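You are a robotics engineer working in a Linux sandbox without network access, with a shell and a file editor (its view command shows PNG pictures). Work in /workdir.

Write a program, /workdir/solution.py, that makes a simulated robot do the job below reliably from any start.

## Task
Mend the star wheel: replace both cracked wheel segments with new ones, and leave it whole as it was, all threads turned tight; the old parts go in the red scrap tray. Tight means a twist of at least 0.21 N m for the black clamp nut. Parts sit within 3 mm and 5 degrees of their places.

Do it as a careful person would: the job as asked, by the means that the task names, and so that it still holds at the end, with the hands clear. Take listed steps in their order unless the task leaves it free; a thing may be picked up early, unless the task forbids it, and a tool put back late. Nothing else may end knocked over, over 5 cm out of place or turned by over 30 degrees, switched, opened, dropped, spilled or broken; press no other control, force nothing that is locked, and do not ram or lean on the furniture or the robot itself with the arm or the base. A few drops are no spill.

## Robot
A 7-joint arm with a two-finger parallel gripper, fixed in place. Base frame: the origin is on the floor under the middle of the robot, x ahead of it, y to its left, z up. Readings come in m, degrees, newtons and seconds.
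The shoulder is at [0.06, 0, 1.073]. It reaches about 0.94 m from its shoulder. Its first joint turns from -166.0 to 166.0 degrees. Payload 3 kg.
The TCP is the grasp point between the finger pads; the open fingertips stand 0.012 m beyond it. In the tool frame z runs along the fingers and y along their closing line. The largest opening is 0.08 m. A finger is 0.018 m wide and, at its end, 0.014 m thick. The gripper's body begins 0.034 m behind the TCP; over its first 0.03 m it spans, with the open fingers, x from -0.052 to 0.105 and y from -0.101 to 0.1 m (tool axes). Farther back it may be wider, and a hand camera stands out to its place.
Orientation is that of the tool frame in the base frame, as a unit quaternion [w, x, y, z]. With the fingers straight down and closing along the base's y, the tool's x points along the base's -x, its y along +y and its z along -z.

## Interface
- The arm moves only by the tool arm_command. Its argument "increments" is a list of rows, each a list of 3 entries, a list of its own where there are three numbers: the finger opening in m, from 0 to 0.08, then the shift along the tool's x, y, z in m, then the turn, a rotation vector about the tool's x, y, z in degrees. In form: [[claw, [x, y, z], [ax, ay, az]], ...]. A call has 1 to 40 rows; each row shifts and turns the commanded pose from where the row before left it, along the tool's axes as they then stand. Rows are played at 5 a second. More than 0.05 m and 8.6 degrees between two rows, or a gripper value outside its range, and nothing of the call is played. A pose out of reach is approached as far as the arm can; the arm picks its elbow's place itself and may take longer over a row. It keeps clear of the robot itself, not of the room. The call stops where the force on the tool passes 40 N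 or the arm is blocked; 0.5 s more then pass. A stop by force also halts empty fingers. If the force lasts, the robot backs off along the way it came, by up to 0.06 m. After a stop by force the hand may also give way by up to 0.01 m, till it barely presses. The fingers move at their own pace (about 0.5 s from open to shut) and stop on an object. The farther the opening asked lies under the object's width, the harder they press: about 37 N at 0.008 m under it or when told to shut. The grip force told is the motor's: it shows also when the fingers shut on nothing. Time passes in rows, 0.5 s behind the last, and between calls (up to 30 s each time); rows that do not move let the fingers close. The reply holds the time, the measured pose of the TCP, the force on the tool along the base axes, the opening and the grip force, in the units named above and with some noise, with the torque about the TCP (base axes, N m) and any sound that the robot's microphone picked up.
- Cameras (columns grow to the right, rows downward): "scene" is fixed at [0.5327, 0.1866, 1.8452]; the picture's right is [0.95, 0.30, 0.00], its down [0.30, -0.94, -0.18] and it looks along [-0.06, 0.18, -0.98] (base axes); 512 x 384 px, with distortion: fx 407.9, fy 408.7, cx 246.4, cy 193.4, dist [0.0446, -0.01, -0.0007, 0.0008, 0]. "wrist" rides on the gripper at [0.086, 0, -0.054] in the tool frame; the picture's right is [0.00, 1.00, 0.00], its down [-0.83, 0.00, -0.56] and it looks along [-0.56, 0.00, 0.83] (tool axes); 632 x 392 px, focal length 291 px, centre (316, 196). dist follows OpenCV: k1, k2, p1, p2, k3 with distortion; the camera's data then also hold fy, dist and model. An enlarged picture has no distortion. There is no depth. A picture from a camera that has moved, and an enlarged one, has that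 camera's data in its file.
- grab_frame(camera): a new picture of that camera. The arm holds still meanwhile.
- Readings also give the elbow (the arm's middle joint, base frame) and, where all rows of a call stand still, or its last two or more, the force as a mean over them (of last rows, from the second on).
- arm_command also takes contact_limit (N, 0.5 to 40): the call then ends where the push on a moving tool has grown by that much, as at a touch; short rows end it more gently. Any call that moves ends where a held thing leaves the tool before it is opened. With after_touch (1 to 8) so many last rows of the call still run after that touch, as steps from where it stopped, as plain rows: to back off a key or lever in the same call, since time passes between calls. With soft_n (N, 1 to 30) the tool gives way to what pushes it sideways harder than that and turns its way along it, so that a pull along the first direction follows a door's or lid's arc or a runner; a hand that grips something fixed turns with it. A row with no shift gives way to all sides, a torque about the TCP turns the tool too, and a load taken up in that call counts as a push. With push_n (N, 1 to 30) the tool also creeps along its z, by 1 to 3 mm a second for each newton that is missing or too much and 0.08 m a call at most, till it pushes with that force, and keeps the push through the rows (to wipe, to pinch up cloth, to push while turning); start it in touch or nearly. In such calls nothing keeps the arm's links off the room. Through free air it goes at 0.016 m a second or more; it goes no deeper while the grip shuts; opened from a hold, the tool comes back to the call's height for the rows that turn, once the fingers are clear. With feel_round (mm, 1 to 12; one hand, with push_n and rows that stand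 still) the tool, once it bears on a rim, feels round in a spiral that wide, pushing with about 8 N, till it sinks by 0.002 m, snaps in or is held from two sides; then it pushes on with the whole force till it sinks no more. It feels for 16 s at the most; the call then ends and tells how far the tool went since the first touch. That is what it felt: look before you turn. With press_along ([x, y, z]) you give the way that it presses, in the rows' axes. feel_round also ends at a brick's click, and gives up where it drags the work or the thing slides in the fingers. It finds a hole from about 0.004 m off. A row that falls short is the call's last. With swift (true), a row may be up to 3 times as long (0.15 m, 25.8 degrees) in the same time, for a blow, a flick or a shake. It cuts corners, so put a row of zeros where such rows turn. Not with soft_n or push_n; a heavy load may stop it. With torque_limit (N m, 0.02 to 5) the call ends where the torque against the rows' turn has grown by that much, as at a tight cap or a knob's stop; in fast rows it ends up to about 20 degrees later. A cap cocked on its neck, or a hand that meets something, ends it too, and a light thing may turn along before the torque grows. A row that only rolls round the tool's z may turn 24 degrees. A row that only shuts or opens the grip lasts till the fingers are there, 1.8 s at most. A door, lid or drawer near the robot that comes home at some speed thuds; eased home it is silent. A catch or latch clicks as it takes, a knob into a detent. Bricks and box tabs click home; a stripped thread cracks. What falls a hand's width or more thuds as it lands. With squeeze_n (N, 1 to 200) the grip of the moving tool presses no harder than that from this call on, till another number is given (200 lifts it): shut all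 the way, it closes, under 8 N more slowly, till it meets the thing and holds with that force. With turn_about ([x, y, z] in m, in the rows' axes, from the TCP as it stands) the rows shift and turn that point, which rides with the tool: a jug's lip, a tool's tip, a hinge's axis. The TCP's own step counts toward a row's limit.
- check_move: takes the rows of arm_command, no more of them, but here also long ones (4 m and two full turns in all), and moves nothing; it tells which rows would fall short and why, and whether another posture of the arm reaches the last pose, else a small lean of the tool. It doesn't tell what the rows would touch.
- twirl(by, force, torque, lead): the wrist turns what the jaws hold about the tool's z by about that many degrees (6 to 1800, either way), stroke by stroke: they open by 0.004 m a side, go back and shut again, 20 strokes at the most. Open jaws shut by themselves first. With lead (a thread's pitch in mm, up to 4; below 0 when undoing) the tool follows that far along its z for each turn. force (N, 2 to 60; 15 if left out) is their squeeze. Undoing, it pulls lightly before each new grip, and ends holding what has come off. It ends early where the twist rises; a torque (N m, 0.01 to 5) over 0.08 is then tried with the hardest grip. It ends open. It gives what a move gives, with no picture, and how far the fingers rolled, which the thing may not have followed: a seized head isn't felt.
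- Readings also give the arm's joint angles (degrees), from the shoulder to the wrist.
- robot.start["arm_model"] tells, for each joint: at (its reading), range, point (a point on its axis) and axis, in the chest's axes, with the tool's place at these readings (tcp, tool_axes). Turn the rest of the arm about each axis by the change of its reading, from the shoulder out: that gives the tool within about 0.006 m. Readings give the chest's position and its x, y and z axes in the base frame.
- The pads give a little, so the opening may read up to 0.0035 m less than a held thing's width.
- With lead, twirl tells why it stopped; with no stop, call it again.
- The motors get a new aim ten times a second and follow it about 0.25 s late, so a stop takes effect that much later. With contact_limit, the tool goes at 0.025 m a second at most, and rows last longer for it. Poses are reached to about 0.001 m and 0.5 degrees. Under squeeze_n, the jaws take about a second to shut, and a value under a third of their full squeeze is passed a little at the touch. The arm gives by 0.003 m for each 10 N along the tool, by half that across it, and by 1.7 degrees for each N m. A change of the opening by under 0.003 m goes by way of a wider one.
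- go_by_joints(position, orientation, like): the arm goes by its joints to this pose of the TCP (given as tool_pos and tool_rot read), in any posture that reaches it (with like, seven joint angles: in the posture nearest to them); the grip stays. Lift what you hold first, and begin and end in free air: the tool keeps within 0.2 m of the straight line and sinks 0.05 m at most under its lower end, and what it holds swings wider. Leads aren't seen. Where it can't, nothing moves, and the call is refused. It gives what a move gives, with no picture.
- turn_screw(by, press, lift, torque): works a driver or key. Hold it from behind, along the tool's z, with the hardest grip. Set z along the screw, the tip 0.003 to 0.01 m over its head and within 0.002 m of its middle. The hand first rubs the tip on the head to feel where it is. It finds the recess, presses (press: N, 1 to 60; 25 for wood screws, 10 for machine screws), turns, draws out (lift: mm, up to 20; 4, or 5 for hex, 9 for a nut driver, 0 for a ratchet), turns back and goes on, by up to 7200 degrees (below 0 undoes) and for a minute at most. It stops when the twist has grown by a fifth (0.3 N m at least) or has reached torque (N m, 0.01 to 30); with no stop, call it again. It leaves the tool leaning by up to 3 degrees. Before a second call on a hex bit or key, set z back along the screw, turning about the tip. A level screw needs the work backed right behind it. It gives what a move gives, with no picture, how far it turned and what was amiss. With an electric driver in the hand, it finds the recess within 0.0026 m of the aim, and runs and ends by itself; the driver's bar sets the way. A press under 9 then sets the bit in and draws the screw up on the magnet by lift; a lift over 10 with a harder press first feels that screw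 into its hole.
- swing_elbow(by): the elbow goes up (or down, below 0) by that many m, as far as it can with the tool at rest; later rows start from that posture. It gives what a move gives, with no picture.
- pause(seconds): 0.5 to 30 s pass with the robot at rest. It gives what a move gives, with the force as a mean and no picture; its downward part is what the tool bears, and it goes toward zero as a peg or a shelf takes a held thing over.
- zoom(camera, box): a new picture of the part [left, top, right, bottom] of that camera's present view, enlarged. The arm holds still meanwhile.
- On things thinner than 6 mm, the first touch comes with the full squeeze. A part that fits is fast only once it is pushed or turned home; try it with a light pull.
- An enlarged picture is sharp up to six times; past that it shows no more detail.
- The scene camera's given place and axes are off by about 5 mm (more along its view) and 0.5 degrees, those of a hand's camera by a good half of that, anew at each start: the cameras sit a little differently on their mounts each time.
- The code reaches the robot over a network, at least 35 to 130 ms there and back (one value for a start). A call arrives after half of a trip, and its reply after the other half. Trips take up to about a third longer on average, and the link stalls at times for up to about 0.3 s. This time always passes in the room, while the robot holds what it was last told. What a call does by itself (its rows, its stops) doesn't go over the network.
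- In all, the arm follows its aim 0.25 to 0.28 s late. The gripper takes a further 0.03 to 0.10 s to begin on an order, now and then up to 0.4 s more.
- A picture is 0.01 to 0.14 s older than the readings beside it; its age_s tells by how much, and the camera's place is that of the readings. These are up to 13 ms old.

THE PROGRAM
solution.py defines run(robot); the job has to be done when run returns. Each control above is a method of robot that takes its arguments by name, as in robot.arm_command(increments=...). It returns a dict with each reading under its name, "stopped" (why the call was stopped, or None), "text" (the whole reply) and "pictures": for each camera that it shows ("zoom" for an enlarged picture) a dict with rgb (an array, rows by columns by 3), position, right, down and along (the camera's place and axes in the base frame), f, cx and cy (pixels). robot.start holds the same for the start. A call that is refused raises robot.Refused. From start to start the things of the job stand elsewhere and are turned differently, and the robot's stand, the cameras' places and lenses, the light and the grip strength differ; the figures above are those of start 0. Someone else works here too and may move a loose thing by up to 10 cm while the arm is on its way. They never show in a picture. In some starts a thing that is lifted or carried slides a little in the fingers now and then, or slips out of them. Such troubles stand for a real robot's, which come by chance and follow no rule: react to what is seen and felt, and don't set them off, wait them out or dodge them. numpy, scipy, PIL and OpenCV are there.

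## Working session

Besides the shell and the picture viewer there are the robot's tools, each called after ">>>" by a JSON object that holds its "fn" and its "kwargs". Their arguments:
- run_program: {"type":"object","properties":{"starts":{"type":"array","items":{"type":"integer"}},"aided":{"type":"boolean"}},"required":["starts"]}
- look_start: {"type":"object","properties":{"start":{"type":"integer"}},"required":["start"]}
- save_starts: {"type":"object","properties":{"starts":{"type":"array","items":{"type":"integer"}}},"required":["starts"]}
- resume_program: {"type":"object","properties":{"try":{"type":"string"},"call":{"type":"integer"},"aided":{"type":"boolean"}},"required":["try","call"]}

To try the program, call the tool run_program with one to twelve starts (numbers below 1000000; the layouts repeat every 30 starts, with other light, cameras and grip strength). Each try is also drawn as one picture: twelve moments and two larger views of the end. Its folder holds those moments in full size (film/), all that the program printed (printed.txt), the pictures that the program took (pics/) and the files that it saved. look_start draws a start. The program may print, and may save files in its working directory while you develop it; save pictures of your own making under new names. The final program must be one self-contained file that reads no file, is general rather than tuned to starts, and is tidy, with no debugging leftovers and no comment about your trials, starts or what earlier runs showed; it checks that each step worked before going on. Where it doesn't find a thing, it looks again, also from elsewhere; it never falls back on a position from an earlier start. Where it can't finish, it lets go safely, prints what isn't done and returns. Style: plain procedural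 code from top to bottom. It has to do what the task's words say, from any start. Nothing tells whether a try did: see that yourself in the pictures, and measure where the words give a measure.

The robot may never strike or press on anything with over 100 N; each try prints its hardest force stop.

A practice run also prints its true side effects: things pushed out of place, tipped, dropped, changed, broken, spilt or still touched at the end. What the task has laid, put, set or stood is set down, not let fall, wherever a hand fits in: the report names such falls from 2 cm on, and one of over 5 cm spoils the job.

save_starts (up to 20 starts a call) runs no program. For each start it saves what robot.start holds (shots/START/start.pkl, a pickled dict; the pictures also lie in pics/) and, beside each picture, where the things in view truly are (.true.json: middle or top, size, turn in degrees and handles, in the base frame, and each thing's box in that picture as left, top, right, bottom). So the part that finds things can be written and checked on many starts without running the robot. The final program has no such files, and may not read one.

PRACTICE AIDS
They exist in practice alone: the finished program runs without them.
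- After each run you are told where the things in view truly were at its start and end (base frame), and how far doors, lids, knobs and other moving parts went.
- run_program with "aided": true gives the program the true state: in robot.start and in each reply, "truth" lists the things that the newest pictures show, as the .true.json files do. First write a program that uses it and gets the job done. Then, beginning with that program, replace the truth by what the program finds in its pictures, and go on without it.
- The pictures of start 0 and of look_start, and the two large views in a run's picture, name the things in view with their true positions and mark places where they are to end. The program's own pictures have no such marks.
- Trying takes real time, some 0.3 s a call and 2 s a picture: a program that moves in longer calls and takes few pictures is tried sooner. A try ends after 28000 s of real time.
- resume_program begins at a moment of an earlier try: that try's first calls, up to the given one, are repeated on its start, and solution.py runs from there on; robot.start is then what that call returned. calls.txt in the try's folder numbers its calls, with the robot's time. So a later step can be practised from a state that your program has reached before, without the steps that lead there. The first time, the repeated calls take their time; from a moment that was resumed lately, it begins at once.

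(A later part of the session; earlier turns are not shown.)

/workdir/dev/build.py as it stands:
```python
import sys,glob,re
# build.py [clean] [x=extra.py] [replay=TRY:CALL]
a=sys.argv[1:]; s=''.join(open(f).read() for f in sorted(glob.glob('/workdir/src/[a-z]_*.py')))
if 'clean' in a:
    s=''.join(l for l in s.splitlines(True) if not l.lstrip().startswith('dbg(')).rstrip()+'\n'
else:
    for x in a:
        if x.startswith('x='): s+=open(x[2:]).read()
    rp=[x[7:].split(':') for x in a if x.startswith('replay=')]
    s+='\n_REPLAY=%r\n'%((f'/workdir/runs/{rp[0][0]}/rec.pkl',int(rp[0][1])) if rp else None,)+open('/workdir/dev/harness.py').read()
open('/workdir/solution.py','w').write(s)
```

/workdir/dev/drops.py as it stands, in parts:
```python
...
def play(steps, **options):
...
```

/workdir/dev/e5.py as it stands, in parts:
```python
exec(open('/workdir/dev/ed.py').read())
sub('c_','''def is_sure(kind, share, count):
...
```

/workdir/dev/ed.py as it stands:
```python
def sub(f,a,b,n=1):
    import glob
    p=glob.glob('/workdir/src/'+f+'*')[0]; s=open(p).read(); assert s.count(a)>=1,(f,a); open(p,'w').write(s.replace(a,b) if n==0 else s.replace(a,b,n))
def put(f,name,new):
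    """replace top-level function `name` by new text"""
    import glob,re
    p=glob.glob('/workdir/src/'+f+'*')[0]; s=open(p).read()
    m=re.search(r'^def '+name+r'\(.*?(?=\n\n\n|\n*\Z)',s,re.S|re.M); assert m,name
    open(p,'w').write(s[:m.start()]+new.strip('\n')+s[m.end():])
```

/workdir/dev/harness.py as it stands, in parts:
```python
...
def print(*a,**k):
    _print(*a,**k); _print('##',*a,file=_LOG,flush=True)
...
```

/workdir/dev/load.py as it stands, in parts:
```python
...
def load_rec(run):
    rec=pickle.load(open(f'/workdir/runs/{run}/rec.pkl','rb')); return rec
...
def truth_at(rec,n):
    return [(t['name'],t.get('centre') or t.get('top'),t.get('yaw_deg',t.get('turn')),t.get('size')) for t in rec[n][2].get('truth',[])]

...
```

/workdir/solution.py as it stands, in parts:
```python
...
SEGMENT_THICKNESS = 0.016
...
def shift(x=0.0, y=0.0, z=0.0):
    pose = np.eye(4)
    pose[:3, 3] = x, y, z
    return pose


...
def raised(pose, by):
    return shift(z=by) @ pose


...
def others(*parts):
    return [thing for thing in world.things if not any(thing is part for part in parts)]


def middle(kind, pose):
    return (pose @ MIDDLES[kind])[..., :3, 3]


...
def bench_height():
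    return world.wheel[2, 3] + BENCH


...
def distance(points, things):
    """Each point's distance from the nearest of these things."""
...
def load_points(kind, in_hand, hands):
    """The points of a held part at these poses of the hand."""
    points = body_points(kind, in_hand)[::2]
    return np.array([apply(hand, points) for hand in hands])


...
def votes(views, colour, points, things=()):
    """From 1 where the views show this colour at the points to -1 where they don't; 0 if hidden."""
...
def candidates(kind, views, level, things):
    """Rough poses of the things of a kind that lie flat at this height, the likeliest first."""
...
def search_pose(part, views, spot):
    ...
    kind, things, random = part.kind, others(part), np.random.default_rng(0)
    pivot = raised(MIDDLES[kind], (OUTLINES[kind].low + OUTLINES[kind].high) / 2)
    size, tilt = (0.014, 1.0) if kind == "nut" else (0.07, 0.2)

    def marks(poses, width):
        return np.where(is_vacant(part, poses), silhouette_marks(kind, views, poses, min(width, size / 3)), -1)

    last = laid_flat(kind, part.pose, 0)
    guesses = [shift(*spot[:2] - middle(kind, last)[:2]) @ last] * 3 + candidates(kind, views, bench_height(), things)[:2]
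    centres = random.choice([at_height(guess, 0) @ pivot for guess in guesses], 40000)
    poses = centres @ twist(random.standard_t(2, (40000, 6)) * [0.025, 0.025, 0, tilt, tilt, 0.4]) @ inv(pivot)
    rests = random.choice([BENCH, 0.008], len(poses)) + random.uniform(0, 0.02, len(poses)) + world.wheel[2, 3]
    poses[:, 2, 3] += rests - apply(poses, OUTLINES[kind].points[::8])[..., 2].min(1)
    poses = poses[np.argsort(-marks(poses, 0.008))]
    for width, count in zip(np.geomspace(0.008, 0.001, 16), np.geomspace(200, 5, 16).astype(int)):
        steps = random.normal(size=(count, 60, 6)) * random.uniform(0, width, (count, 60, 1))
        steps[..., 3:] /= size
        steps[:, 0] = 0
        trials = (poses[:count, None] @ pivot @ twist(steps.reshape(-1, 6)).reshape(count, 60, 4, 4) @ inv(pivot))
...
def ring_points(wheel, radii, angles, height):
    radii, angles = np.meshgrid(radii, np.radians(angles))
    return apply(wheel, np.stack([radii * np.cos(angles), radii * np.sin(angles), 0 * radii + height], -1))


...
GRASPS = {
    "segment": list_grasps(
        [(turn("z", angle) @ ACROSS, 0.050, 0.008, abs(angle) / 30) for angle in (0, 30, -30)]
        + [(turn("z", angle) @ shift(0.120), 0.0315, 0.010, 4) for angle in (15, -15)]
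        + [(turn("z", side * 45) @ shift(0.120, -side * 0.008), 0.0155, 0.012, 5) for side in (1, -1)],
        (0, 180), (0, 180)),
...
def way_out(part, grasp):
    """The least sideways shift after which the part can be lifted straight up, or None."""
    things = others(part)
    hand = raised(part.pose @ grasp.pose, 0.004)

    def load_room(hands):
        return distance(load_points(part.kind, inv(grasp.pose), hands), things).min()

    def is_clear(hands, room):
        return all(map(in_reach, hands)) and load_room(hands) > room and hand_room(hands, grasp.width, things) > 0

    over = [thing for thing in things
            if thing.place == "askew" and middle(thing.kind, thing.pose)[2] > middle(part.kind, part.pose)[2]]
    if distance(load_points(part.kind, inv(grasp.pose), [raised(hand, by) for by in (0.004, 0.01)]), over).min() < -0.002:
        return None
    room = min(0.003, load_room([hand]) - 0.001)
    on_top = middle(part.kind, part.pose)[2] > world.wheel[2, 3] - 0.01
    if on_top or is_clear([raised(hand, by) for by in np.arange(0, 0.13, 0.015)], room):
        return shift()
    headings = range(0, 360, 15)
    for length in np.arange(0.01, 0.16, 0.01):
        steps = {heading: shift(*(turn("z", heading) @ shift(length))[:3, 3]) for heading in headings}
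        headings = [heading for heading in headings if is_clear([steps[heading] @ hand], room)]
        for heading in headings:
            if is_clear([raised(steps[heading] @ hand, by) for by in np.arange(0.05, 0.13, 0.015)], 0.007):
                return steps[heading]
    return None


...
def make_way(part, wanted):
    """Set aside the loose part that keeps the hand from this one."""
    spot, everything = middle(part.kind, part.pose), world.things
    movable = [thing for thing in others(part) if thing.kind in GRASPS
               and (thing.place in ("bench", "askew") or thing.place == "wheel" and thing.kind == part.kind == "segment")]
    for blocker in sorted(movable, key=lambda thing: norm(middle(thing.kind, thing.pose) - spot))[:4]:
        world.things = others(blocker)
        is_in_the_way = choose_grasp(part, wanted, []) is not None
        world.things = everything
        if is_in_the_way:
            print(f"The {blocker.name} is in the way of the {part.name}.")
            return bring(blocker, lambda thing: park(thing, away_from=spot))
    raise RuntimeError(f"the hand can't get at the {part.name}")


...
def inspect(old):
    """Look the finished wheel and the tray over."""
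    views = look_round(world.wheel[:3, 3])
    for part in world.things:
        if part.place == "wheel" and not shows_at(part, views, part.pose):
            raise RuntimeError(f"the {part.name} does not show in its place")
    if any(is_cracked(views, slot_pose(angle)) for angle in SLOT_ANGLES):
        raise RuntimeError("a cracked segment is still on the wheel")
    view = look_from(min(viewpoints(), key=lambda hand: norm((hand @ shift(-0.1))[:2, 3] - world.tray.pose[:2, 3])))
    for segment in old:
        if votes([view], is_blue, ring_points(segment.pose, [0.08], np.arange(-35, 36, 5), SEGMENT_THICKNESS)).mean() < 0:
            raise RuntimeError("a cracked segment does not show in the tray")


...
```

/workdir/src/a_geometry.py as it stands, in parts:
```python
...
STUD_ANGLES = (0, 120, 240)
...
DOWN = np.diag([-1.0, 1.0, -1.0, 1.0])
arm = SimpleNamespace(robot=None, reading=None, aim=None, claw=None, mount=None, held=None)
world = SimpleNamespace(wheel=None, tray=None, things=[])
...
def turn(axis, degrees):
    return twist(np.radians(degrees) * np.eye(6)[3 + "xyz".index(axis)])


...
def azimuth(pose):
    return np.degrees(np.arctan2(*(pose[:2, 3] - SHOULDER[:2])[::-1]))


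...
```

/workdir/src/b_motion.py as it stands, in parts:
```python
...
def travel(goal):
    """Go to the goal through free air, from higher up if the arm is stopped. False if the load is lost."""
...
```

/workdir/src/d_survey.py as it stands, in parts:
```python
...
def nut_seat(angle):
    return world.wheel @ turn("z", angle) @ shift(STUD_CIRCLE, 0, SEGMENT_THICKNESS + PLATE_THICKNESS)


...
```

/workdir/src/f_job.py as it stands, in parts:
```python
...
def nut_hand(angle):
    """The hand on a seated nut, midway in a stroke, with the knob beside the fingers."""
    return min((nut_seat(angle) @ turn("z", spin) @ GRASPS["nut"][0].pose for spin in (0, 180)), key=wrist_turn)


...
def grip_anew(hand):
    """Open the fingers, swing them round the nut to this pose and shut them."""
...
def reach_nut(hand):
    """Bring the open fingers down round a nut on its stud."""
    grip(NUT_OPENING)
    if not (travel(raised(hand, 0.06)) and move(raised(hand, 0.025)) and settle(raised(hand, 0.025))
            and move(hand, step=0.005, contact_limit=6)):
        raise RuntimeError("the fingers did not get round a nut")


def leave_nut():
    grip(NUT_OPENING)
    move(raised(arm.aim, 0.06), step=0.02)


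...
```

>>> {"fn": "resume_program", "kwargs": {"try": "040_start7", "call": 461, "aided": true}}

```text
start 7: the program ran to its end; ended at 1114 s after 54 calls; force stops 0; side effects: none; picture: runs/042_start7/film.png
truly, at the start (base frame, m): blue wheel segment middle [0.629, 0.417, 0.81], turned -45.0 degrees; blue wheel segment middle [0.435, 0.703, 0.748], turned -63.0 degrees; blue wheel segment middle [0.31, 0.507, 0.748], turned -85.0 degrees; blue wheel segment middle [0.629, 0.297, 0.81], turned -135.0 degrees; round clamp plate middle [0.569, 0.357, 0.846], turned -45.0 degrees; black clamp nut middle [0.6, 0.388, 0.836], turned -45.0 degrees; black clamp nut middle [0.527, 0.369, 0.836], turned -45.0 degrees; black clamp nut middle [0.581, 0.315, 0.836], turned -45.0 degrees; cracked wheel segment middle [0.509, 0.417, 0.81], turned 45.0 degrees; cracked wheel segment middle [0.509, 0.297, 0.81], turned 135.0 degrees; red scrap tray top [0.781, 0.145, 0.744], turned -45.0 degrees
truly, at the end (base frame, m): blue wheel segment middle [0.629, 0.417, 0.81], turned -45.0 degrees; blue wheel segment middle [0.435, 0.703, 0.748], turned -63.0 degrees; blue wheel segment middle [0.31, 0.507, 0.748], turned -85.0 degrees; blue wheel segment middle [0.629, 0.298, 0.81], turned -134.0 degrees; round clamp plate middle [0.179, 0.687, 0.768], turned 45.0 degrees; black clamp nut middle [0.59, 0.102, 0.75], turned -39.0 degrees; black clamp nut middle [0.643, 0.048, 0.75], turned -163.0 degrees; black clamp nut middle [0.694, -0.004, 0.75], turned -103.0 degrees; cracked wheel segment middle [0.816, 0.108, 0.752], turned -135.0 degrees; cracked wheel segment middle [0.748, 0.179, 0.752], turned 45.0 degrees; red scrap tray top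 [0.781, 0.145, 0.744], turned -45.0 degrees; red scrap tray middle [0.781, 0.145, 0.757], turned -45.0 degrees; leaflet middle [0.808, 0.585, 0.873], turned -41.0 degrees
Looking for the cracked segment.
Looking for the cracked segment.
```

>>> {"fn": "resume_program", "kwargs": {"try": "040_start17", "call": 636, "aided": true}}

```text
start 17: the program ran to its end; ended at 1372 s after 70 calls; force stops 0; side effects: none; picture: runs/043_start17/film.png
truly, at the start (base frame, m): blue wheel segment middle [0.594, 0.523, 0.81], turned -45.0 degrees; blue wheel segment middle [0.469, 0.628, 0.748], turned -138.0 degrees; blue wheel segment middle [0.265, 0.739, 0.748], turned 29.0 degrees; blue wheel segment middle [0.594, 0.403, 0.81], turned -135.0 degrees; round clamp plate middle [0.534, 0.463, 0.846], turned -45.0 degrees; black clamp nut middle [0.565, 0.494, 0.836], turned -45.0 degrees; black clamp nut middle [0.491, 0.475, 0.836], turned -45.0 degrees; black clamp nut middle [0.545, 0.421, 0.836], turned -45.0 degrees; cracked wheel segment middle [0.474, 0.523, 0.81], turned 45.0 degrees; cracked wheel segment middle [0.474, 0.403, 0.81], turned 135.0 degrees; red scrap tray top [0.746, 0.251, 0.744], turned -45.0 degrees
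truly, at the end (base frame, m): blue wheel segment middle [0.594, 0.523, 0.81], turned -45.0 degrees; blue wheel segment middle [0.472, 0.4, 0.813], turned 137.0 degrees; blue wheel segment middle [0.474, 0.523, 0.81], turned 45.0 degrees; blue wheel segment middle [0.594, 0.404, 0.81], turned -134.0 degrees; round clamp plate middle [0.279, 0.654, 0.768], turned 43.0 degrees; black clamp nut middle [0.555, 0.207, 0.75], turned -9.0 degrees; black clamp nut middle [0.608, 0.156, 0.75], turned -165.0 degrees; black clamp nut middle [0.779, 0.049, 0.75], turned -100.0 degrees; cracked wheel segment middle [0.714, 0.287, 0.752], turned 45.0 degrees; cracked wheel segment middle [0.782, 0.216, 0.752], turned -135.0 degrees; red scrap tray top [0.746, 0.251, 0.744], turned -45.0 degrees; leaflet middle [0.795, 0.698, 0.873], turned -41.0 degrees; red scrap tray middle [0.746, 0.251, 0.757], turned -45.0 degrees
Looking for the new segment.
Looking for the new segment.
loose 1
```

```bash
cd /workdir; grep "^# seat\|^# locate\|^# grasp\|^##" runs/043_start17/log.txt | cut -c1-170; tail -22 runs/043_start17/log.txt | grep "^#"; echo; tail -40 runs/040_start17/log.txt | grep "^#" | cut -c1-150; python3 - <<'E'
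exec(open('/workdir/dev/load.py').read())
rec=load_rec('040_start17')
for n in range(600,639):
    if rec[n][0]=='grab_frame': print(n,[t[1] for t in truth_at(rec,n) if 'blue' in t[0]])
rec=load_rec('043_start17')
for n in range(len(rec)):
    if rec[n][0]=='grab_frame': print(n,[t[1] for t in truth_at(rec,n) if 'blue' in t[0] and abs(t[1][0]-0.473)<0.01 and abs(t[1][1]-0.4)<0.01],end='; ')
E
```

```text
## Looking for the new segment.
# locate new segment 5 [0.6599] [0.4439 0.5479 0.7754] [-0.9504  0.1532  0.2706]
# grasp new segment askew [ 0.1167 -0.032   0.0213] [ 0.634   0.0369 -0.7725] [0. 0.] [0.4675 0.5446 0.8634]
## Looking for the new segment.
# locate new segment 5 [0.8515 0.857 ] [0.1209 0.745  0.7391] [ 0.0111 -0.011   0.9999]
# grasp new segment bench [0.0816 0.     0.015 ] [ 0.  0. -1.] [0. 0.] [0.1833 0.6828 0.7396]
# seat new segment [ 0.4914 -0.131   0.5246]
## loose 1
# seat new segment [ 0.4914 -0.131   0.5246]
# refine segment 0.92 97 [ 0.0003 -0.0002 -0.0004]
# refine segment 0.85 431 [0.0005 0.0004 0.008 ]
# refine segment 0.93 472 [0.     0.0011 0.0167]
# refine segment 0.27 146 [ 0.0049 -0.0007  0.0375]
# refine segment 0.83 424 [ 0.0002 -0.      0.0008]
## loose 1

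# refine segment 0.44 317 [-0.0021 -0.0047 -0.0104]
# refine segment 0.16 117 [-0.0123  0.0033 -0.211 ]
# locate new segment 5 [0.8089 0.8025] [0.1209 0.7497 0.7385] [-0.0118  0.0019  0.9999]
# grasp new segment bench [0.0816 0.     0.015 ] [ 0.  0. -1.] [0. 0.] [0.0991 0.8352 0.7396]
# refine segment 0.85 120 [-0.0001  0.0001  0.0002]
# in hand segment 0.98 54 [ 0.0594  0.1691 -0.4187] [ 0.4883 -0.6579 -0.0844]
# seat new segment [ 0.082  -0.0638  0.7689]
# refine segment 0.92 106 [ 0.      0.0001 -0.0024]
## Stopped because the hand can't get at the new segment. Not done: fit the new segments and the plate; put the nuts back and tighten them; check the 
601 [[0.594, 0.523, 0.81], [0.12, 0.753, 0.748], [0.437, 0.549, 0.784], [0.594, 0.403, 0.81]]
603 [[0.594, 0.523, 0.81], [0.12, 0.753, 0.748], [0.437, 0.549, 0.784], [0.594, 0.403, 0.81]]
605 [[0.594, 0.523, 0.81], [0.12, 0.753, 0.748], [0.437, 0.549, 0.784], [0.594, 0.403, 0.81]]
607 [[0.594, 0.523, 0.81], [0.12, 0.753, 0.748], [0.437, 0.549, 0.784], [0.594, 0.403, 0.81]]
610 [[0.594, 0.523, 0.81], [0.12, 0.753, 0.748], [0.437, 0.549, 0.784], [0.594, 0.403, 0.81]]
624 [[0.594, 0.523, 0.81], [0.473, 0.403, 0.862], [0.437, 0.549, 0.784], [0.594, 0.403, 0.81]]
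636 [[0.594, 0.523, 0.81], [0.474, 0.403, 0.81], [0.437, 0.549, 0.784], [0.594, 0.403, 0.81]]
4 [[0.474, 0.403, 0.81]]; 6 [[0.474, 0.403, 0.81]]; 8 [[0.474, 0.403, 0.81]]; 10 [[0.474, 0.403, 0.81]]; 12 [[0.474, 0.403, 0.81]]; 22 [[0.472, 0.4, 0.813]]; 29 [[0.472, 0.4, 0.813]]; 31 [[0.472, 0.4, 0.813]]; 33 [[0.472, 0.4, 0.813]]; 35 [[0.472, 0.4, 0.813]]; 37 [[0.472, 0.4, 0.813]]; 40 [[0.472, 0.4, 0.813]]; 50 [[0.472, 0.4, 0.813]]; 60 [[0.472, 0.4, 0.813]]; 62 [[0.472, 0.4, 0.813]]; 64 [[0.472, 0.4, 0.813]]; 66 [[0.472, 0.4, 0.813]]; 68 [[0.472, 0.4, 0.813]]; 70 [[0.472, 0.4, 0.813]]; 
```

```bash
cd /workdir; python3 dev/build.py clean; wc -l solution.py; python3 -m pyflakes solution.py 2>&1 | head; grep -n "dbg\|open(\|pickle\|truth\|TODO" solution.py; grep -n "#" solution.py; awk 'length>120{print FILENAME": "FNR": "length}' solution.py; python3 - <<'E'
import ast,re
s=open('/workdir/solution.py').read(); t=ast.parse(s)
names=[n.name for n in t.body if isinstance(n,ast.FunctionDef)]+[x.id for n in t.body if isinstance(n,ast.Assign) for tg in n.targets for x in ast.walk(tg) if isinstance(x,ast.Name)]
for n in names:
    if len(re.findall(r'\b'+n+r'\b',s))<2: print('unused',n)
for f in t.body:
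    if isinstance(f,ast.FunctionDef):
        st={x.id for x in ast.walk(f) if isinstance(x,ast.Name) and isinstance(x.ctx,ast.Store)}|{a.arg for a in f.args.args}
        ld={x.id for x in ast.walk(f) if isinstance(x,ast.Name) and isinstance(x.ctx,ast.Load)}
        u=st-ld-{'_'}
        if u: print(f.name,u)
import importlib.util,time; t0=time.time()
sp=importlib.util.spec_from_file_location('s','/workdir/solution.py'); m=importlib.util.module_from_spec(sp); sp.loader.exec_module(m); print('import',time.time()-t0)
E
```

```text
1609 solution.py
python3.13: No module named pyflakes
16:# The wheel's make, in m. Heights count from the carrier that the segments lie on.
30:SNUG = 0.12         # N m, as a nut meets the plate
31:TIGHT = 0.55        # N m at its peaks, so that the steady twist is well above the 0.21 asked for
32:STROKE = 48         # degrees either way before a finger meets the plate's knob
40:# ---------------------------------------------------------------- poses
99:# ---------------------------------------------------------------- shapes
100:# A face is a function that gives the signed distance from a flat outline.
277:# ---------------------------------------------------------------- moving
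396:# ---------------------------------------------------------------- seeing
476:# For each kind: the face that its colour fills, that colour, and the turns worth trying.
724:# ---------------------------------------------------------------- finding the work
857:# Places over the bench to look from: away from the robot, to the left, and the camera's heading.
974:# ---------------------------------------------------------------- picking up and setting down
1298:# ---------------------------------------------------------------- the nuts
1441:# ---------------------------------------------------------------- segments and plate
1529:# ---------------------------------------------------------------- the job
solution.py: 681: 122
solution.py: 1064: 122
solution.py: 1099: 122
solution.py: 1541: 122
unused run
import 0.6038599014282227
```

```bash
cd /workdir; cat > /tmp/e.py <<'E'
exec(open('/workdir/dev/ed.py').read())
sub('c_','''    guesses = [shift(*spot[:2] - middle(kind, last)[:2]) @ last] * 3 + candidates(kind, views, bench_height(), things)[:2]
''','''    guesses = [shift(*spot[:2] - middle(kind, last)[:2]) @ last] * 3
    guesses += candidates(kind, views, bench_height(), things)[:2]
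''')
sub('e_','''    if distance(load_points(part.kind, inv(grasp.pose), [raised(hand, by) for by in (0.004, 0.01)]), over).min() < -0.002:
        return None
''','''    lifted = load_points(part.kind, inv(grasp.pose), [raised(hand, by) for by in (0.004, 0.01)])
    if distance(lifted, over).min() < -0.002:
        return None
''')
sub('e_','''    movable = [thing for thing in others(part) if thing.kind in GRASPS
               and (thing.place in ("bench", "askew") or thing.place == "wheel" and thing.kind == part.kind == "segment")]
''','''    movable = [thing for thing in others(part) if thing.kind in GRASPS and thing.place in ("bench", "askew")
               or thing.place == "wheel" and thing.kind == part.kind == "segment"]
''')
sub('f_','''        if votes([view], is_blue, ring_points(segment.pose, [0.08], np.arange(-35, 36, 5), SEGMENT_THICKNESS)).mean() < 0:
''','''        top = ring_points(segment.pose, [0.08], np.arange(-35, 36, 5), SEGMENT_THICKNESS)
        if votes([view], is_blue, top).mean() < 0:
''')
E
python3 /tmp/e.py; python3 dev/build.py clean; awk 'length>120{print FILENAME": "FNR": "length}' solution.py; python3 -c "import solution"; rm -rf __pycache__; cp solution.py dev/final_a.py; md5sum solution.py
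```

```text
e4dddd36c0c7f4be9f9ba0f8ca13cfb0  solution.py
```

>>> {"fn": "run_program", "kwargs": {"starts": [43,44,45,46,47,50,51,52,53,54,57,58]}}

```text
start 43: the program ran to its end; ended at 1296 s after 673 calls; force stops 0; side effects: none; picture: runs/044_start43/film.png
truly, at the start (base frame, m): blue wheel segment middle [0.523, 0.523, 0.81], turned -45.0 degrees; blue wheel segment middle [0.427, 0.675, 0.748], turned -82.0 degrees; blue wheel segment middle [0.133, 0.644, 0.748], turned 157.0 degrees; blue wheel segment middle [0.523, 0.404, 0.81], turned -135.0 degrees; round clamp plate middle [0.463, 0.463, 0.846], turned -45.0 degrees; black clamp nut middle [0.494, 0.494, 0.836], turned -45.0 degrees; black clamp nut middle [0.421, 0.475, 0.836], turned -45.0 degrees; black clamp nut middle [0.474, 0.421, 0.836], turned -45.0 degrees; cracked wheel segment middle [0.403, 0.523, 0.81], turned 45.0 degrees; cracked wheel segment middle [0.403, 0.403, 0.81], turned 135.0 degrees; red scrap tray top [0.675, 0.251, 0.744], turned -45.0 degrees
truly, at the end (base frame, m): blue wheel segment middle [0.523, 0.523, 0.81], turned -45.0 degrees; blue wheel segment middle [0.403, 0.403, 0.81], turned 135.0 degrees; blue wheel segment middle [0.403, 0.523, 0.81], turned 45.0 degrees; blue wheel segment middle [0.523, 0.403, 0.81], turned -135.0 degrees; round clamp plate middle [0.463, 0.464, 0.846], turned -45.0 degrees; black clamp nut middle [0.494, 0.494, 0.836], turned -32.0 degrees; black clamp nut middle [0.421, 0.475, 0.836], turned -34.0 degrees; black clamp nut middle [0.474, 0.421, 0.836], turned -40.0 degrees; cracked wheel segment middle [0.642, 0.287, 0.752], turned 45.0 degrees; cracked wheel segment middle [0.711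, 0.214, 0.752], turned -135.0 degrees; red scrap tray top [0.675, 0.251, 0.744], turned -45.0 degrees; red scrap tray middle [0.675, 0.251, 0.757], turned -45.0 degrees
Looking for the new segment.
The wheel is mended, its nuts are tight and the cracked segments lie in the tray.

start 44: the program ran to its end; ended at 1307 s after 675 calls; force stops 0; side effects: none; picture: runs/044_start44/film.png
truly, at the start (base frame, m): blue wheel segment middle [0.487, 0.417, 0.81], turned -45.0 degrees; blue wheel segment middle [0.246, 0.382, 0.748], turned 105.0 degrees; blue wheel segment middle [0.118, 0.672, 0.748], turned 4.0 degrees; blue wheel segment middle [0.487, 0.297, 0.81], turned -135.0 degrees; round clamp plate middle [0.428, 0.357, 0.846], turned -45.0 degrees; black clamp nut middle [0.459, 0.388, 0.836], turned -45.0 degrees; black clamp nut middle [0.385, 0.369, 0.836], turned -45.0 degrees; black clamp nut middle [0.439, 0.315, 0.836], turned -45.0 degrees; cracked wheel segment middle [0.368, 0.417, 0.81], turned 45.0 degrees; cracked wheel segment middle [0.368, 0.297, 0.81], turned 135.0 degrees; red scrap tray top [0.64, 0.145, 0.744], turned -45.0 degrees; red scrap tray middle [0.64, 0.145, 0.757], turned -45.0 degrees
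truly, at the end (base frame, m): blue wheel segment middle [0.487, 0.417, 0.81], turned -45.0 degrees; blue wheel segment middle [0.368, 0.297, 0.81], turned 135.0 degrees; blue wheel segment middle [0.368, 0.417, 0.81], turned 45.0 degrees; blue wheel segment middle [0.487, 0.297, 0.81], turned -135.0 degrees; round clamp plate middle [0.428, 0.357, 0.846], turned -45.0 degrees; black clamp nut middle [0.459, 0.388, 0.836], turned -34.0 degrees; black clamp nut middle [0.385, 0.369, 0.836], turned -21.0 degrees; black clamp nut middle [0.439, 0.315, 0.836], turned -39.0 degrees; cracked wheel segment middle [0.606, 0.182, 0.752], turned 45.0 degrees; cracked wheel segment middle [0.678, 0.11, 0.752], turned -135.0 degrees; red scrap tray top [0.64, 0.145, 0.744], turned -45.0 degrees; red scrap tray middle [0.64, 0.145, 0.757], turned -45.0 degrees
Looking for the new segment.
The wheel is mended, its nuts are tight and the cracked segments lie in the tray.

start 45: the program ran to its end; ended at 1366 s after 687 calls; force stops 0; side effects: none; picture: runs/044_start45/film.png
truly, at the start (base frame, m): blue wheel segment middle [0.452, 0.381, 0.81], turned -45.0 degrees; blue wheel segment middle [0.297, 0.629, 0.748], turned 152.0 degrees; blue wheel segment middle [0.215, 0.427, 0.748], turned -126.0 degrees; blue wheel segment middle [0.452, 0.262, 0.81], turned -135.0 degrees; round clamp plate middle [0.392, 0.322, 0.846], turned -45.0 degrees; black clamp nut middle [0.424, 0.353, 0.836], turned -45.0 degrees; black clamp nut middle [0.35, 0.333, 0.836], turned -45.0 degrees; black clamp nut middle [0.404, 0.279, 0.836], turned -45.0 degrees; cracked wheel segment middle [0.333, 0.381, 0.81], turned 45.0 degrees; cracked wheel segment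 middle [0.333, 0.262, 0.81], turned 135.0 degrees; red scrap tray top [0.605, 0.11, 0.744], turned -45.0 degrees; leaflet middle [0.618, 0.592, 0.873], turned -48.0 degrees; red scrap tray middle [0.605, 0.11, 0.757], turned -45.0 degrees
truly, at the end (base frame, m): blue wheel segment middle [0.452, 0.381, 0.81], turned -45.0 degrees; blue wheel segment middle [0.333, 0.382, 0.81], turned 45.0 degrees; blue wheel segment middle [0.333, 0.261, 0.81], turned 135.0 degrees; blue wheel segment middle [0.452, 0.262, 0.81], turned -135.0 degrees; round clamp plate middle [0.393, 0.322, 0.846], turned -45.0 degrees; black clamp nut middle [0.424, 0.353, 0.836], turned -34.0 degrees; black clamp nut middle [0.35, 0.333, 0.836], turned -21.0 degrees; black clamp nut middle [0.404, 0.279, 0.836], turned -34.0 degrees; cracked wheel segment middle [0.571, 0.142, 0.752], turned 45.0 degrees; cracked wheel segment middle [0.642, 0.073, 0.752], turned -135.0 degrees; red scrap tray top [0.605, 0.11, 0.744], turned -45.0 degrees; red scrap tray middle [0.605, 0.11, 0.757], turned -45.0 degrees
The new segment slipped out.
The wheel is mended, its nuts are tight and the cracked segments lie in the tray.

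start 46: the program ran to its end; ended at 1283 s after 658 calls; force stops 0; side effects: none; picture: runs/044_start46/film.png
truly, at the start (base frame, m): blue wheel segment middle [0.452, 0.523, 0.81], turned -45.0 degrees; blue wheel segment middle [0.232, 0.768, 0.748], turned 126.0 degrees; blue wheel segment middle [0.155, 0.559, 0.748], turned 177.0 degrees; blue wheel segment middle [0.452, 0.403, 0.81], turned -135.0 degrees; round clamp plate middle [0.392, 0.463, 0.846], turned -45.0 degrees; black clamp nut middle [0.424, 0.494, 0.836], turned -45.0 degrees; black clamp nut middle [0.35, 0.475, 0.836], turned -45.0 degrees; black clamp nut middle [0.404, 0.421, 0.836], turned -45.0 degrees; cracked wheel segment middle [0.333, 0.523, 0.81], turned 45.0 degrees; cracked wheel segment middle [0.333, 0.403, 0.81], turned 135.0 degrees; red scrap tray top [0.605, 0.251, 0.744], turned -45.0 degrees
truly, at the end (base frame, m): blue wheel segment middle [0.452, 0.523, 0.81], turned -45.0 degrees; blue wheel segment middle [0.332, 0.523, 0.81], turned 45.0 degrees; blue wheel segment middle [0.333, 0.403, 0.81], turned 135.0 degrees; blue wheel segment middle [0.452, 0.403, 0.81], turned -135.0 degrees; round clamp plate middle [0.393, 0.464, 0.846], turned -45.0 degrees; black clamp nut middle [0.424, 0.494, 0.836], turned -20.0 degrees; black clamp nut middle [0.35, 0.475, 0.836], turned -19.0 degrees; black clamp nut middle [0.404, 0.421, 0.836], turned -33.0 degrees; cracked wheel segment middle [0.572, 0.284, 0.752], turned 45.0 degrees; cracked wheel segment middle [0.641, 0.213, 0.752], turned -135.0 degrees; red scrap tray top [0.605, 0.251, 0.744], turned -45.0 degrees; red scrap tray middle [0.605, 0.251, 0.757], turned -45.0 degrees
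The wheel is mended, its nuts are tight and the cracked segments lie in the tray.

start 47: the program ran to its end; ended at 1305 s after 663 calls; force stops 0; side effects: none; picture: runs/044_start47/film.png
truly, at the start (base frame, m): blue wheel segment middle [0.594, 0.523, 0.81], turned -45.0 degrees; blue wheel segment middle [0.469, 0.628, 0.748], turned -138.0 degrees; blue wheel segment middle [0.265, 0.739, 0.748], turned 29.0 degrees; blue wheel segment middle [0.594, 0.404, 0.81], turned -135.0 degrees; round clamp plate middle [0.534, 0.463, 0.846], turned -45.0 degrees; black clamp nut middle [0.565, 0.494, 0.836], turned -45.0 degrees; black clamp nut middle [0.491, 0.475, 0.836], turned -45.0 degrees; black clamp nut middle [0.545, 0.421, 0.836], turned -45.0 degrees; cracked wheel segment middle [0.474, 0.523, 0.81], turned 45.0 degrees; cracked wheel segment middle [0.474, 0.403, 0.81], turned 135.0 degrees; red scrap tray top [0.746, 0.251, 0.744], turned -45.0 degrees
truly, at the end (base frame, m): blue wheel segment middle [0.594, 0.523, 0.81], turned -45.0 degrees; blue wheel segment middle [0.473, 0.404, 0.81], turned 135.0 degrees; blue wheel segment middle [0.475, 0.523, 0.81], turned 45.0 degrees; blue wheel segment middle [0.594, 0.403, 0.81], turned -135.0 degrees; round clamp plate middle [0.534, 0.464, 0.846], turned -45.0 degrees; black clamp nut middle [0.565, 0.494, 0.836], turned -37.0 degrees; black clamp nut middle [0.491, 0.475, 0.836], turned -37.0 degrees; black clamp nut middle [0.545, 0.421, 0.836], turned -37.0 degrees; cracked wheel segment middle [0.713, 0.284, 0.752], turned 45.0 degrees; cracked wheel segment middle [0.782, 0.214, 0.752], turned -135.0 degrees; red scrap tray top [0.746, 0.251, 0.744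], turned -45.0 degrees; red scrap tray middle [0.746, 0.251, 0.757], turned -45.0 degrees
Looking for the new segment.
The wheel is mended, its nuts are tight and the cracked segments lie in the tray.

start 50: the program ran to its end; ended at 1368 s after 680 calls; force stops 0; side effects: none; picture: runs/044_start50/film.png
truly, at the start (base frame, m): blue wheel segment middle [0.558, 0.488, 0.81], turned -45.0 degrees; blue wheel segment middle [0.422, 0.655, 0.748], turned 38.0 degrees; blue wheel segment middle [0.189, 0.668, 0.748], turned 64.0 degrees; blue wheel segment middle [0.558, 0.368, 0.81], turned -135.0 degrees; round clamp plate middle [0.499, 0.428, 0.846], turned -45.0 degrees; black clamp nut middle [0.53, 0.459, 0.836], turned -45.0 degrees; black clamp nut middle [0.456, 0.439, 0.836], turned -45.0 degrees; black clamp nut middle [0.51, 0.385, 0.836], turned -45.0 degrees; cracked wheel segment middle [0.439, 0.488, 0.81], turned 45.0 degrees; cracked wheel segment middle [0.439, 0.368, 0.81], turned 135.0 degrees; red scrap tray top [0.711, 0.216, 0.744], turned -45.0 degrees
truly, at the end (base frame, m): blue wheel segment middle [0.558, 0.488, 0.81], turned -45.0 degrees; blue wheel segment middle [0.439, 0.368, 0.81], turned 135.0 degrees; blue wheel segment middle [0.439, 0.488, 0.81], turned 45.0 degrees; blue wheel segment middle [0.558, 0.368, 0.81], turned -135.0 degrees; round clamp plate middle [0.499, 0.428, 0.846], turned -45.0 degrees; black clamp nut middle [0.53, 0.459, 0.836], turned -34.0 degrees; black clamp nut middle [0.456, 0.439, 0.836], turned -37.0 degrees; black clamp nut middle [0.51, 0.385, 0.836], turned -41.0 degrees; cracked wheel segment middle [0.676, 0.247, 0.752], turned 45.0 degrees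; cracked wheel segment middle [0.749, 0.18, 0.752], turned -135.0 degrees; red scrap tray top [0.711, 0.216, 0.744], turned -45.0 degrees; red scrap tray middle [0.711, 0.216, 0.757], turned -45.0 degrees
Looking for the nut.
The wheel is mended, its nuts are tight and the cracked segments lie in the tray.

start 51: the program ran to its end; ended at 1263 s after 643 calls; force stops 0; side effects: none; picture: runs/044_start51/film.png
truly, at the start (base frame, m): blue wheel segment middle [0.594, 0.381, 0.81], turned -45.0 degrees; blue wheel segment middle [0.376, 0.531, 0.748], turned 121.0 degrees; blue wheel segment middle [0.218, 0.457, 0.748], turned 108.0 degrees; blue wheel segment middle [0.594, 0.262, 0.81], turned -135.0 degrees; round clamp plate middle [0.534, 0.322, 0.846], turned -45.0 degrees; black clamp nut middle [0.565, 0.353, 0.836], turned -45.0 degrees; black clamp nut middle [0.491, 0.333, 0.836], turned -45.0 degrees; black clamp nut middle [0.545, 0.279, 0.836], turned -45.0 degrees; cracked wheel segment middle [0.474, 0.381, 0.81], turned 45.0 degrees; cracked wheel segment middle [0.474, 0.262, 0.81], turned 135.0 degrees; red scrap tray top [0.746, 0.11, 0.744], turned -45.0 degrees
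truly, at the end (base frame, m): blue wheel segment middle [0.594, 0.381, 0.81], turned -46.0 degrees; blue wheel segment middle [0.474, 0.262, 0.81], turned 135.0 degrees; blue wheel segment middle [0.473, 0.382, 0.81], turned 45.0 degrees; blue wheel segment middle [0.594, 0.262, 0.81], turned -135.0 degrees; round clamp plate middle [0.535, 0.321, 0.846], turned -45.0 degrees; black clamp nut middle [0.565, 0.353, 0.836], turned -26.0 degrees; black clamp nut middle [0.491, 0.333, 0.836], turned -32.0 degrees; black clamp nut middle [0.545, 0.279, 0.836], turned -21.0 degrees; cracked wheel segment middle [0.713, 0.142, 0.752], turned 45.0 degrees; cracked wheel segment middle [0.783, 0.071, 0.752], turned -135.0 degrees; red scrap tray top [0.746, 0.11, 0.744], turned -45.0 degrees; red scrap tray middle [0.746, 0.11, 0.757], turned -45.0 degrees
The wheel is mended, its nuts are tight and the cracked segments lie in the tray.

start 52: the program ran to its end; ended at 1314 s after 659 calls; force stops 0; side effects: none; picture: runs/044_start52/film.png
truly, at the start (base frame, m): blue wheel segment middle [0.523, 0.523, 0.81], turned -45.0 degrees; blue wheel segment middle [0.344, 0.779, 0.748], turned 153.0 degrees; blue wheel segment middle [0.149, 0.639, 0.748], turned 146.0 degrees; blue wheel segment middle [0.523, 0.403, 0.81], turned -135.0 degrees; round clamp plate middle [0.463, 0.463, 0.846], turned -45.0 degrees; black clamp nut middle [0.494, 0.494, 0.836], turned -45.0 degrees; black clamp nut middle [0.421, 0.475, 0.836], turned -45.0 degrees; black clamp nut middle [0.475, 0.421, 0.836], turned -45.0 degrees; cracked wheel segment middle [0.403, 0.523, 0.81], turned 45.0 degrees; cracked wheel segment middle [0.403, 0.403, 0.81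], turned 135.0 degrees; red scrap tray top [0.675, 0.251, 0.744], turned -45.0 degrees
truly, at the end (base frame, m): blue wheel segment middle [0.523, 0.523, 0.81], turned -45.0 degrees; blue wheel segment middle [0.403, 0.403, 0.81], turned 135.0 degrees; blue wheel segment middle [0.403, 0.524, 0.81], turned 45.0 degrees; blue wheel segment middle [0.523, 0.403, 0.81], turned -135.0 degrees; round clamp plate middle [0.464, 0.463, 0.846], turned -45.0 degrees; black clamp nut middle [0.494, 0.494, 0.836], turned -36.0 degrees; black clamp nut middle [0.421, 0.475, 0.836], turned -27.0 degrees; black clamp nut middle [0.475, 0.421, 0.836], turned -31.0 degrees; cracked wheel segment middle [0.64, 0.285, 0.752], turned 45.0 degrees; cracked wheel segment middle [0.713, 0.218, 0.752], turned -135.0 degrees; red scrap tray top [0.675, 0.251, 0.744], turned -45.0 degrees; red scrap tray middle [0.675, 0.251, 0.757], turned -45.0 degrees
Looking for the new segment.
The wheel is mended, its nuts are tight and the cracked segments lie in the tray.

start 53: the program ran to its end; ended at 1524 s after 785 calls; force stops 1, the hardest at 40 N; side effects: none; picture: runs/044_start53/film.png
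truly, at the start (base frame, m): blue wheel segment middle [0.452, 0.452, 0.81], turned -45.0 degrees; blue wheel segment middle [0.31, 0.779, 0.748], turned 79.0 degrees; blue wheel segment middle [0.164, 0.49, 0.748], turned -153.0 degrees; blue wheel segment middle [0.452, 0.333, 0.81], turned -135.0 degrees; round clamp plate middle [0.392, 0.393, 0.846], turned -45.0 degrees; black clamp nut middle [0.423, 0.424, 0.836], turned -45.0 degrees; black clamp nut middle [0.35, 0.404, 0.836], turned -45.0 degrees; black clamp nut middle [0.404, 0.35, 0.836], turned -45.0 degrees; cracked wheel segment middle [0.333, 0.452, 0.81], turned 45.0 degrees; cracked wheel segment middle [0.333, 0.333, 0.81], turned 135.0 degrees; red scrap tray top [0.605, 0.18, 0.744], turned -45.0 degrees; red scrap tray middle [0.605, 0.18, 0.757], turned -45.0 degrees
truly, at the end (base frame, m): blue wheel segment middle [0.452, 0.452, 0.81], turned -45.0 degrees; blue wheel segment middle [0.333, 0.452, 0.81], turned 45.0 degrees; blue wheel segment middle [0.333, 0.332, 0.81], turned 135.0 degrees; blue wheel segment middle [0.452, 0.333, 0.81], turned -134.0 degrees; round clamp plate middle [0.393, 0.392, 0.846], turned -45.0 degrees; black clamp nut middle [0.423, 0.424, 0.836], turned -34.0 degrees; black clamp nut middle [0.35, 0.404, 0.836], turned -13.0 degrees; black clamp nut middle [0.404, 0.35, 0.836], turned -45.0 degrees; cracked wheel segment middle [0.574, 0.213, 0.752], turned 45.0 degrees; cracked wheel segment middle [0.643, 0.143, 0.752], turned -135.0 degrees; red scrap tray top [0.605, 0.18, 0.744], turned -45.0 degrees; red scrap tray middle [0.605, 0.18, 0.757], turned -45.0 degrees
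The plate slipped out.
Looking for the plate.
The new segment slipped out.
Looking for the new segment.
The wheel is mended, its nuts are tight and the cracked segments lie in the tray.

start 54: the program ran to its end; ended at 1310 s after 706 calls; force stops 0; side effects: none; picture: runs/044_start54/film.png
truly, at the start (base frame, m): blue wheel segment middle [0.639, -0.1, 0.81], turned -90.0 degrees; blue wheel segment middle [0.689, 0.298, 0.748], turned 13.0 degrees; blue wheel segment middle [0.555, 0.127, 0.748], turned 173.0 degrees; blue wheel segment middle [0.555, -0.185, 0.81], turned 180.0 degrees; round clamp plate middle [0.555, -0.1, 0.846], turned -90.0 degrees; black clamp nut middle [0.599, -0.1, 0.836], turned -90.0 degrees; black clamp nut middle [0.533, -0.062, 0.836], turned -90.0 degrees; black clamp nut middle [0.533, -0.138, 0.836], turned -90.0 degrees; cracked wheel segment middle [0.555, -0.016, 0.81], turned 0.0 degrees; cracked wheel segment middle [0.47, -0.1, 0.81], turned 90.0 degrees; red scrap tray top [0.555, -0.4, 0.744], turned -90.0 degrees
truly, at the end (base frame, m): blue wheel segment middle [0.639, -0.1, 0.81], turned -90.0 degrees; blue wheel segment middle [0.555, -0.015, 0.81], turned 0.0 degrees; blue wheel segment middle [0.471, -0.101, 0.81], turned 90.0 degrees; blue wheel segment middle [0.555, -0.185, 0.81], turned -180.0 degrees; round clamp plate middle [0.555, -0.101, 0.846], turned -90.0 degrees; black clamp nut middle [0.599, -0.1, 0.836], turned -101.0 degrees; black clamp nut middle [0.533, -0.062, 0.836], turned -69.0 degrees; black clamp nut middle [0.533, -0.138, 0.836], turned -72.0 degrees; cracked wheel segment middle [0.556, -0.354, 0.752], turned 0.0 degrees; cracked wheel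 segment middle [0.556, -0.454, 0.752], turned 180.0 degrees; red scrap tray top [0.555, -0.4, 0.744], turned -90.0 degrees; red scrap tray middle [0.555, -0.4, 0.757], turned -90.0 degrees
The wheel is mended, its nuts are tight and the cracked segments lie in the tray.

start 57: the program ran to its end; ended at 1264 s after 638 calls; force stops 0; side effects: none; picture: runs/044_start57/film.png
truly, at the start (base frame, m): blue wheel segment middle [0.523, 0.452, 0.81], turned -45.0 degrees; blue wheel segment middle [0.378, 0.562, 0.748], turned 145.0 degrees; blue wheel segment middle [0.273, 0.461, 0.748], turned -58.0 degrees; blue wheel segment middle [0.523, 0.333, 0.81], turned -135.0 degrees; round clamp plate middle [0.463, 0.392, 0.846], turned -45.0 degrees; black clamp nut middle [0.494, 0.424, 0.836], turned -45.0 degrees; black clamp nut middle [0.421, 0.404, 0.836], turned -45.0 degrees; black clamp nut middle [0.475, 0.35, 0.836], turned -45.0 degrees; cracked wheel segment middle [0.403, 0.452, 0.81], turned 45.0 degrees; cracked wheel segment middle [0.403, 0.333, 0.81], turned 135.0 degrees; red scrap tray top [0.675, 0.18, 0.744], turned -45.0 degrees; red scrap tray middle [0.675, 0.18, 0.757], turned -45.0 degrees
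truly, at the end (base frame, m): blue wheel segment middle [0.523, 0.452, 0.81], turned -45.0 degrees; blue wheel segment middle [0.403, 0.333, 0.81], turned 135.0 degrees; blue wheel segment middle [0.403, 0.452, 0.81], turned 45.0 degrees; blue wheel segment middle [0.523, 0.333, 0.81], turned -135.0 degrees; round clamp plate middle [0.463, 0.393, 0.846], turned -45.0 degrees; black clamp nut middle [0.494, 0.424, 0.836], turned -41.0 degrees; black clamp nut middle [0.421, 0.404, 0.836], turned -35.0 degrees; black clamp nut middle [0.475, 0.35, 0.836], turned -40.0 degrees; cracked wheel segment middle [0.643, 0.213, 0.752], turned 45.0 degrees; cracked wheel segment middle [0.712, 0.143, 0.752], turned -135.0 degrees; red scrap tray top [0.675, 0.18, 0.744], turned -45.0 degrees; red scrap tray middle [0.675, 0.18, 0.757], turned -45.0 degrees
Looking for the new segment.
The wheel is mended, its nuts are tight and the cracked segments lie in the tray.

start 58: the program ran to its end; ended at 1368 s after 662 calls; force stops 0; side effects: none; picture: runs/044_start58/film.png
truly, at the start (base frame, m): blue wheel segment middle [0.452, 0.523, 0.81], turned -45.0 degrees; blue wheel segment middle [0.28, 0.655, 0.748], turned 41.0 degrees; blue wheel segment middle [0.093, 0.585, 0.748], turned -62.0 degrees; blue wheel segment middle [0.452, 0.403, 0.81], turned -135.0 degrees; round clamp plate middle [0.392, 0.463, 0.846], turned -45.0 degrees; black clamp nut middle [0.424, 0.494, 0.836], turned -45.0 degrees; black clamp nut middle [0.35, 0.475, 0.836], turned -45.0 degrees; black clamp nut middle [0.404, 0.421, 0.836], turned -45.0 degrees; cracked wheel segment middle [0.333, 0.523, 0.81], turned 45.0 degrees; cracked wheel segment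 middle [0.333, 0.403, 0.81], turned 135.0 degrees; red scrap tray top [0.605, 0.251, 0.744], turned -45.0 degrees
truly, at the end (base frame, m): blue wheel segment middle [0.452, 0.523, 0.81], turned -45.0 degrees; blue wheel segment middle [0.333, 0.403, 0.81], turned 135.0 degrees; blue wheel segment middle [0.332, 0.523, 0.81], turned 45.0 degrees; blue wheel segment middle [0.453, 0.403, 0.81], turned -135.0 degrees; round clamp plate middle [0.393, 0.463, 0.846], turned -45.0 degrees; black clamp nut middle [0.424, 0.494, 0.836], turned -32.0 degrees; black clamp nut middle [0.35, 0.475, 0.836], turned -32.0 degrees; black clamp nut middle [0.404, 0.421, 0.836], turned -34.0 degrees; cracked wheel segment middle [0.57, 0.286, 0.752], turned 45.0 degrees; cracked wheel segment middle [0.64, 0.214, 0.752], turned -135.0 degrees; red scrap tray top [0.605, 0.251, 0.744], turned -45.0 degrees; red scrap tray middle [0.605, 0.251, 0.757], turned -45.0 degrees
Looking for the nut.
Looking for the nut.
The wheel is mended, its nuts are tight and the cracked segments lie in the tray.
```

```bash
cd /workdir; md5sum solution.py dev/final_a.py; ls runs/044_start53 runs/044_start53/film; ls runs/044_start53/pics | wc -l; head -3 runs/044_start53/calls.txt; grep -v "arm_command$\|grab_frame" runs/044_start53/calls.txt | head
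```

```text
e4dddd36c0c7f4be9f9ba0f8ca13cfb0  solution.py
e4dddd36c0c7f4be9f9ba0f8ca13cfb0  dev/final_a.py
runs/044_start53:
calls.txt
film
film.png
pics
printed.txt
solution.py

runs/044_start53/film:
00_0s.png
01_47s.png
02_88s.png
03_152s.png
04_245s.png
05_340s.png
06_538s.png
07_707s.png
08_873s.png
09_1078s.png
10_1264s.png
11_1524s.png
188
1 0.1 s grab_frame
2 0.3 s grab_frame
3 3.3 s arm_command
```

View /workdir/runs/044_start53/film.png

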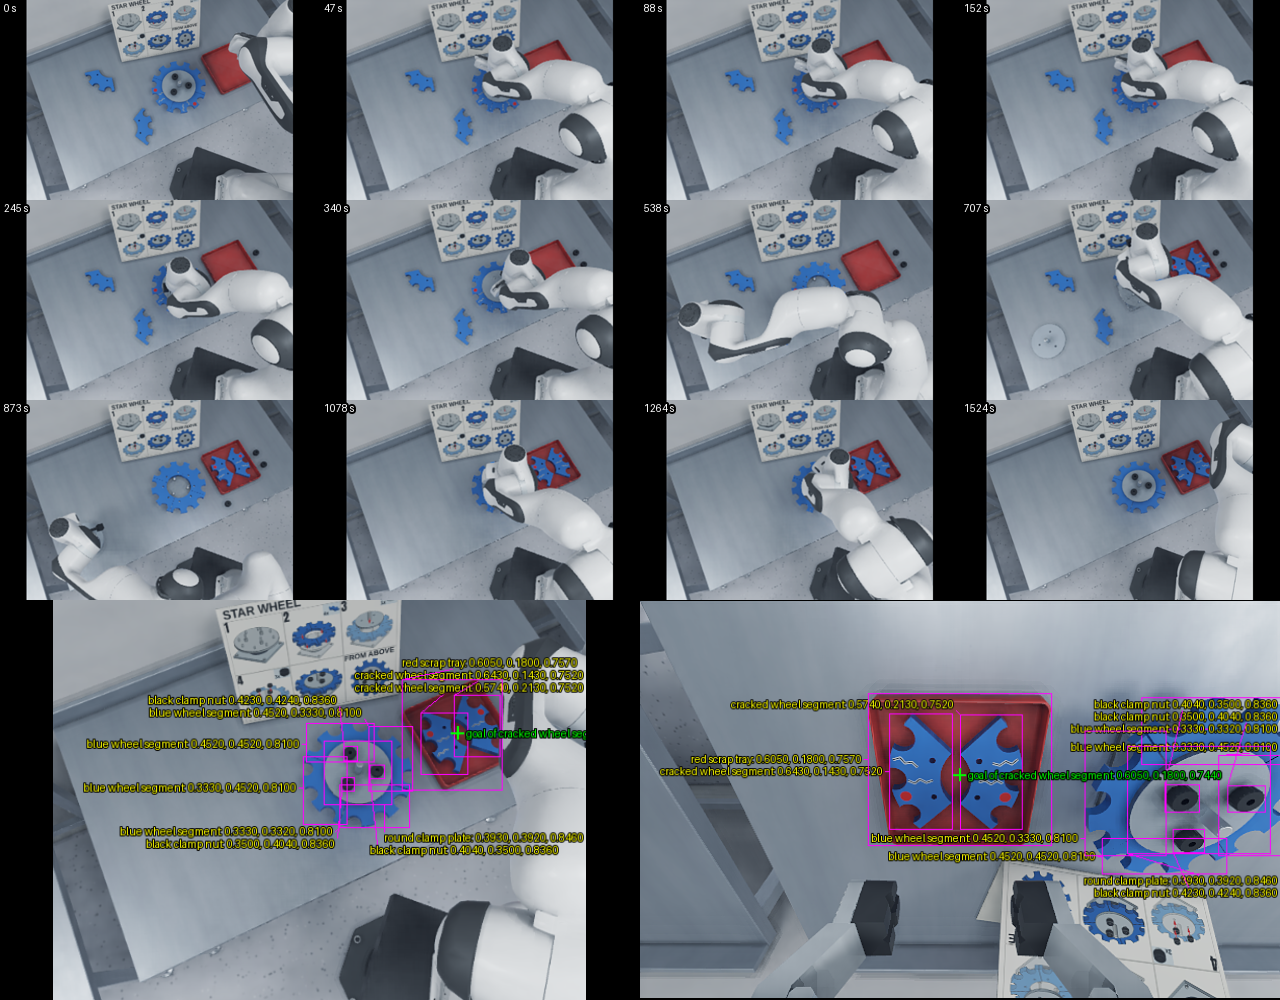

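```bash
cd /workdir; cat > dev/proof.py <<'E'


# ======== tightness proof (development only) ========
_mend0 = mend
def _nut_yaws():
    travel(shift(*world.wheel[:3, 3]) @ turn("z", azimuth(world.wheel)) @ shift(-0.03, 0, 0.2) @ DOWN)
    tr = [t for t in arm.robot.grab_frame(camera="wrist")["truth"] if 'nut' in t['name']]
    return [min(tr, key=lambda t: norm(np.array(t['centre'][:2]) - nut_seat(a)[:2, 3]))['yaw'] for a in STUD_ANGLES]
def mend(steps_left):
    _mend0(steps_left)
    before, held = _nut_yaws(), []
    for a in STUD_ANGLES:
        hand = nut_hand(a); reach_nut(hand)
        zero = np.mean([(play([(arm.claw, arm.aim)] * 6), arm.reading['ft_torque'][2])[1] for _ in range(6)])
        grip_anew(hand); t = 0
        for k in np.arange(0.5, 12.1, 0.5):
            play([(0.0, hand @ turn('z', k))] * 3)
            if abs(arm.reading['ft_torque'][2] - zero) > 0.25:
                t = abs(np.mean([(play([(0.0, arm.aim)] * 3), arm.reading['ft_torque'][2])[1] for _ in range(6)]) - zero)
                if t > 0.26: break
        held.append((round(float(t), 2), float(k))); leave_nut()
    print('PROOF twist,hand deg', held, 'nut turned', np.round(np.array(_nut_yaws()) - before, 1))
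E
python3 dev/build.py x=dev/proof.py; python3 - <<'E'
exec(open('/workdir/dev/load.py').read())
rec=load_rec('043_start17'); print([t for t in rec[70][2]['truth'] if 'nut' in t['name']][:1])
E
```

```text
[{'name': 'black clamp nut', 'centre': [0.555, 0.207, 0.75], 'size': [0.03, 0.03, 0.02], 'yaw': -9.0, 'tilt': 0, 'foot_top_z': [0.74, 0.76]}]
```

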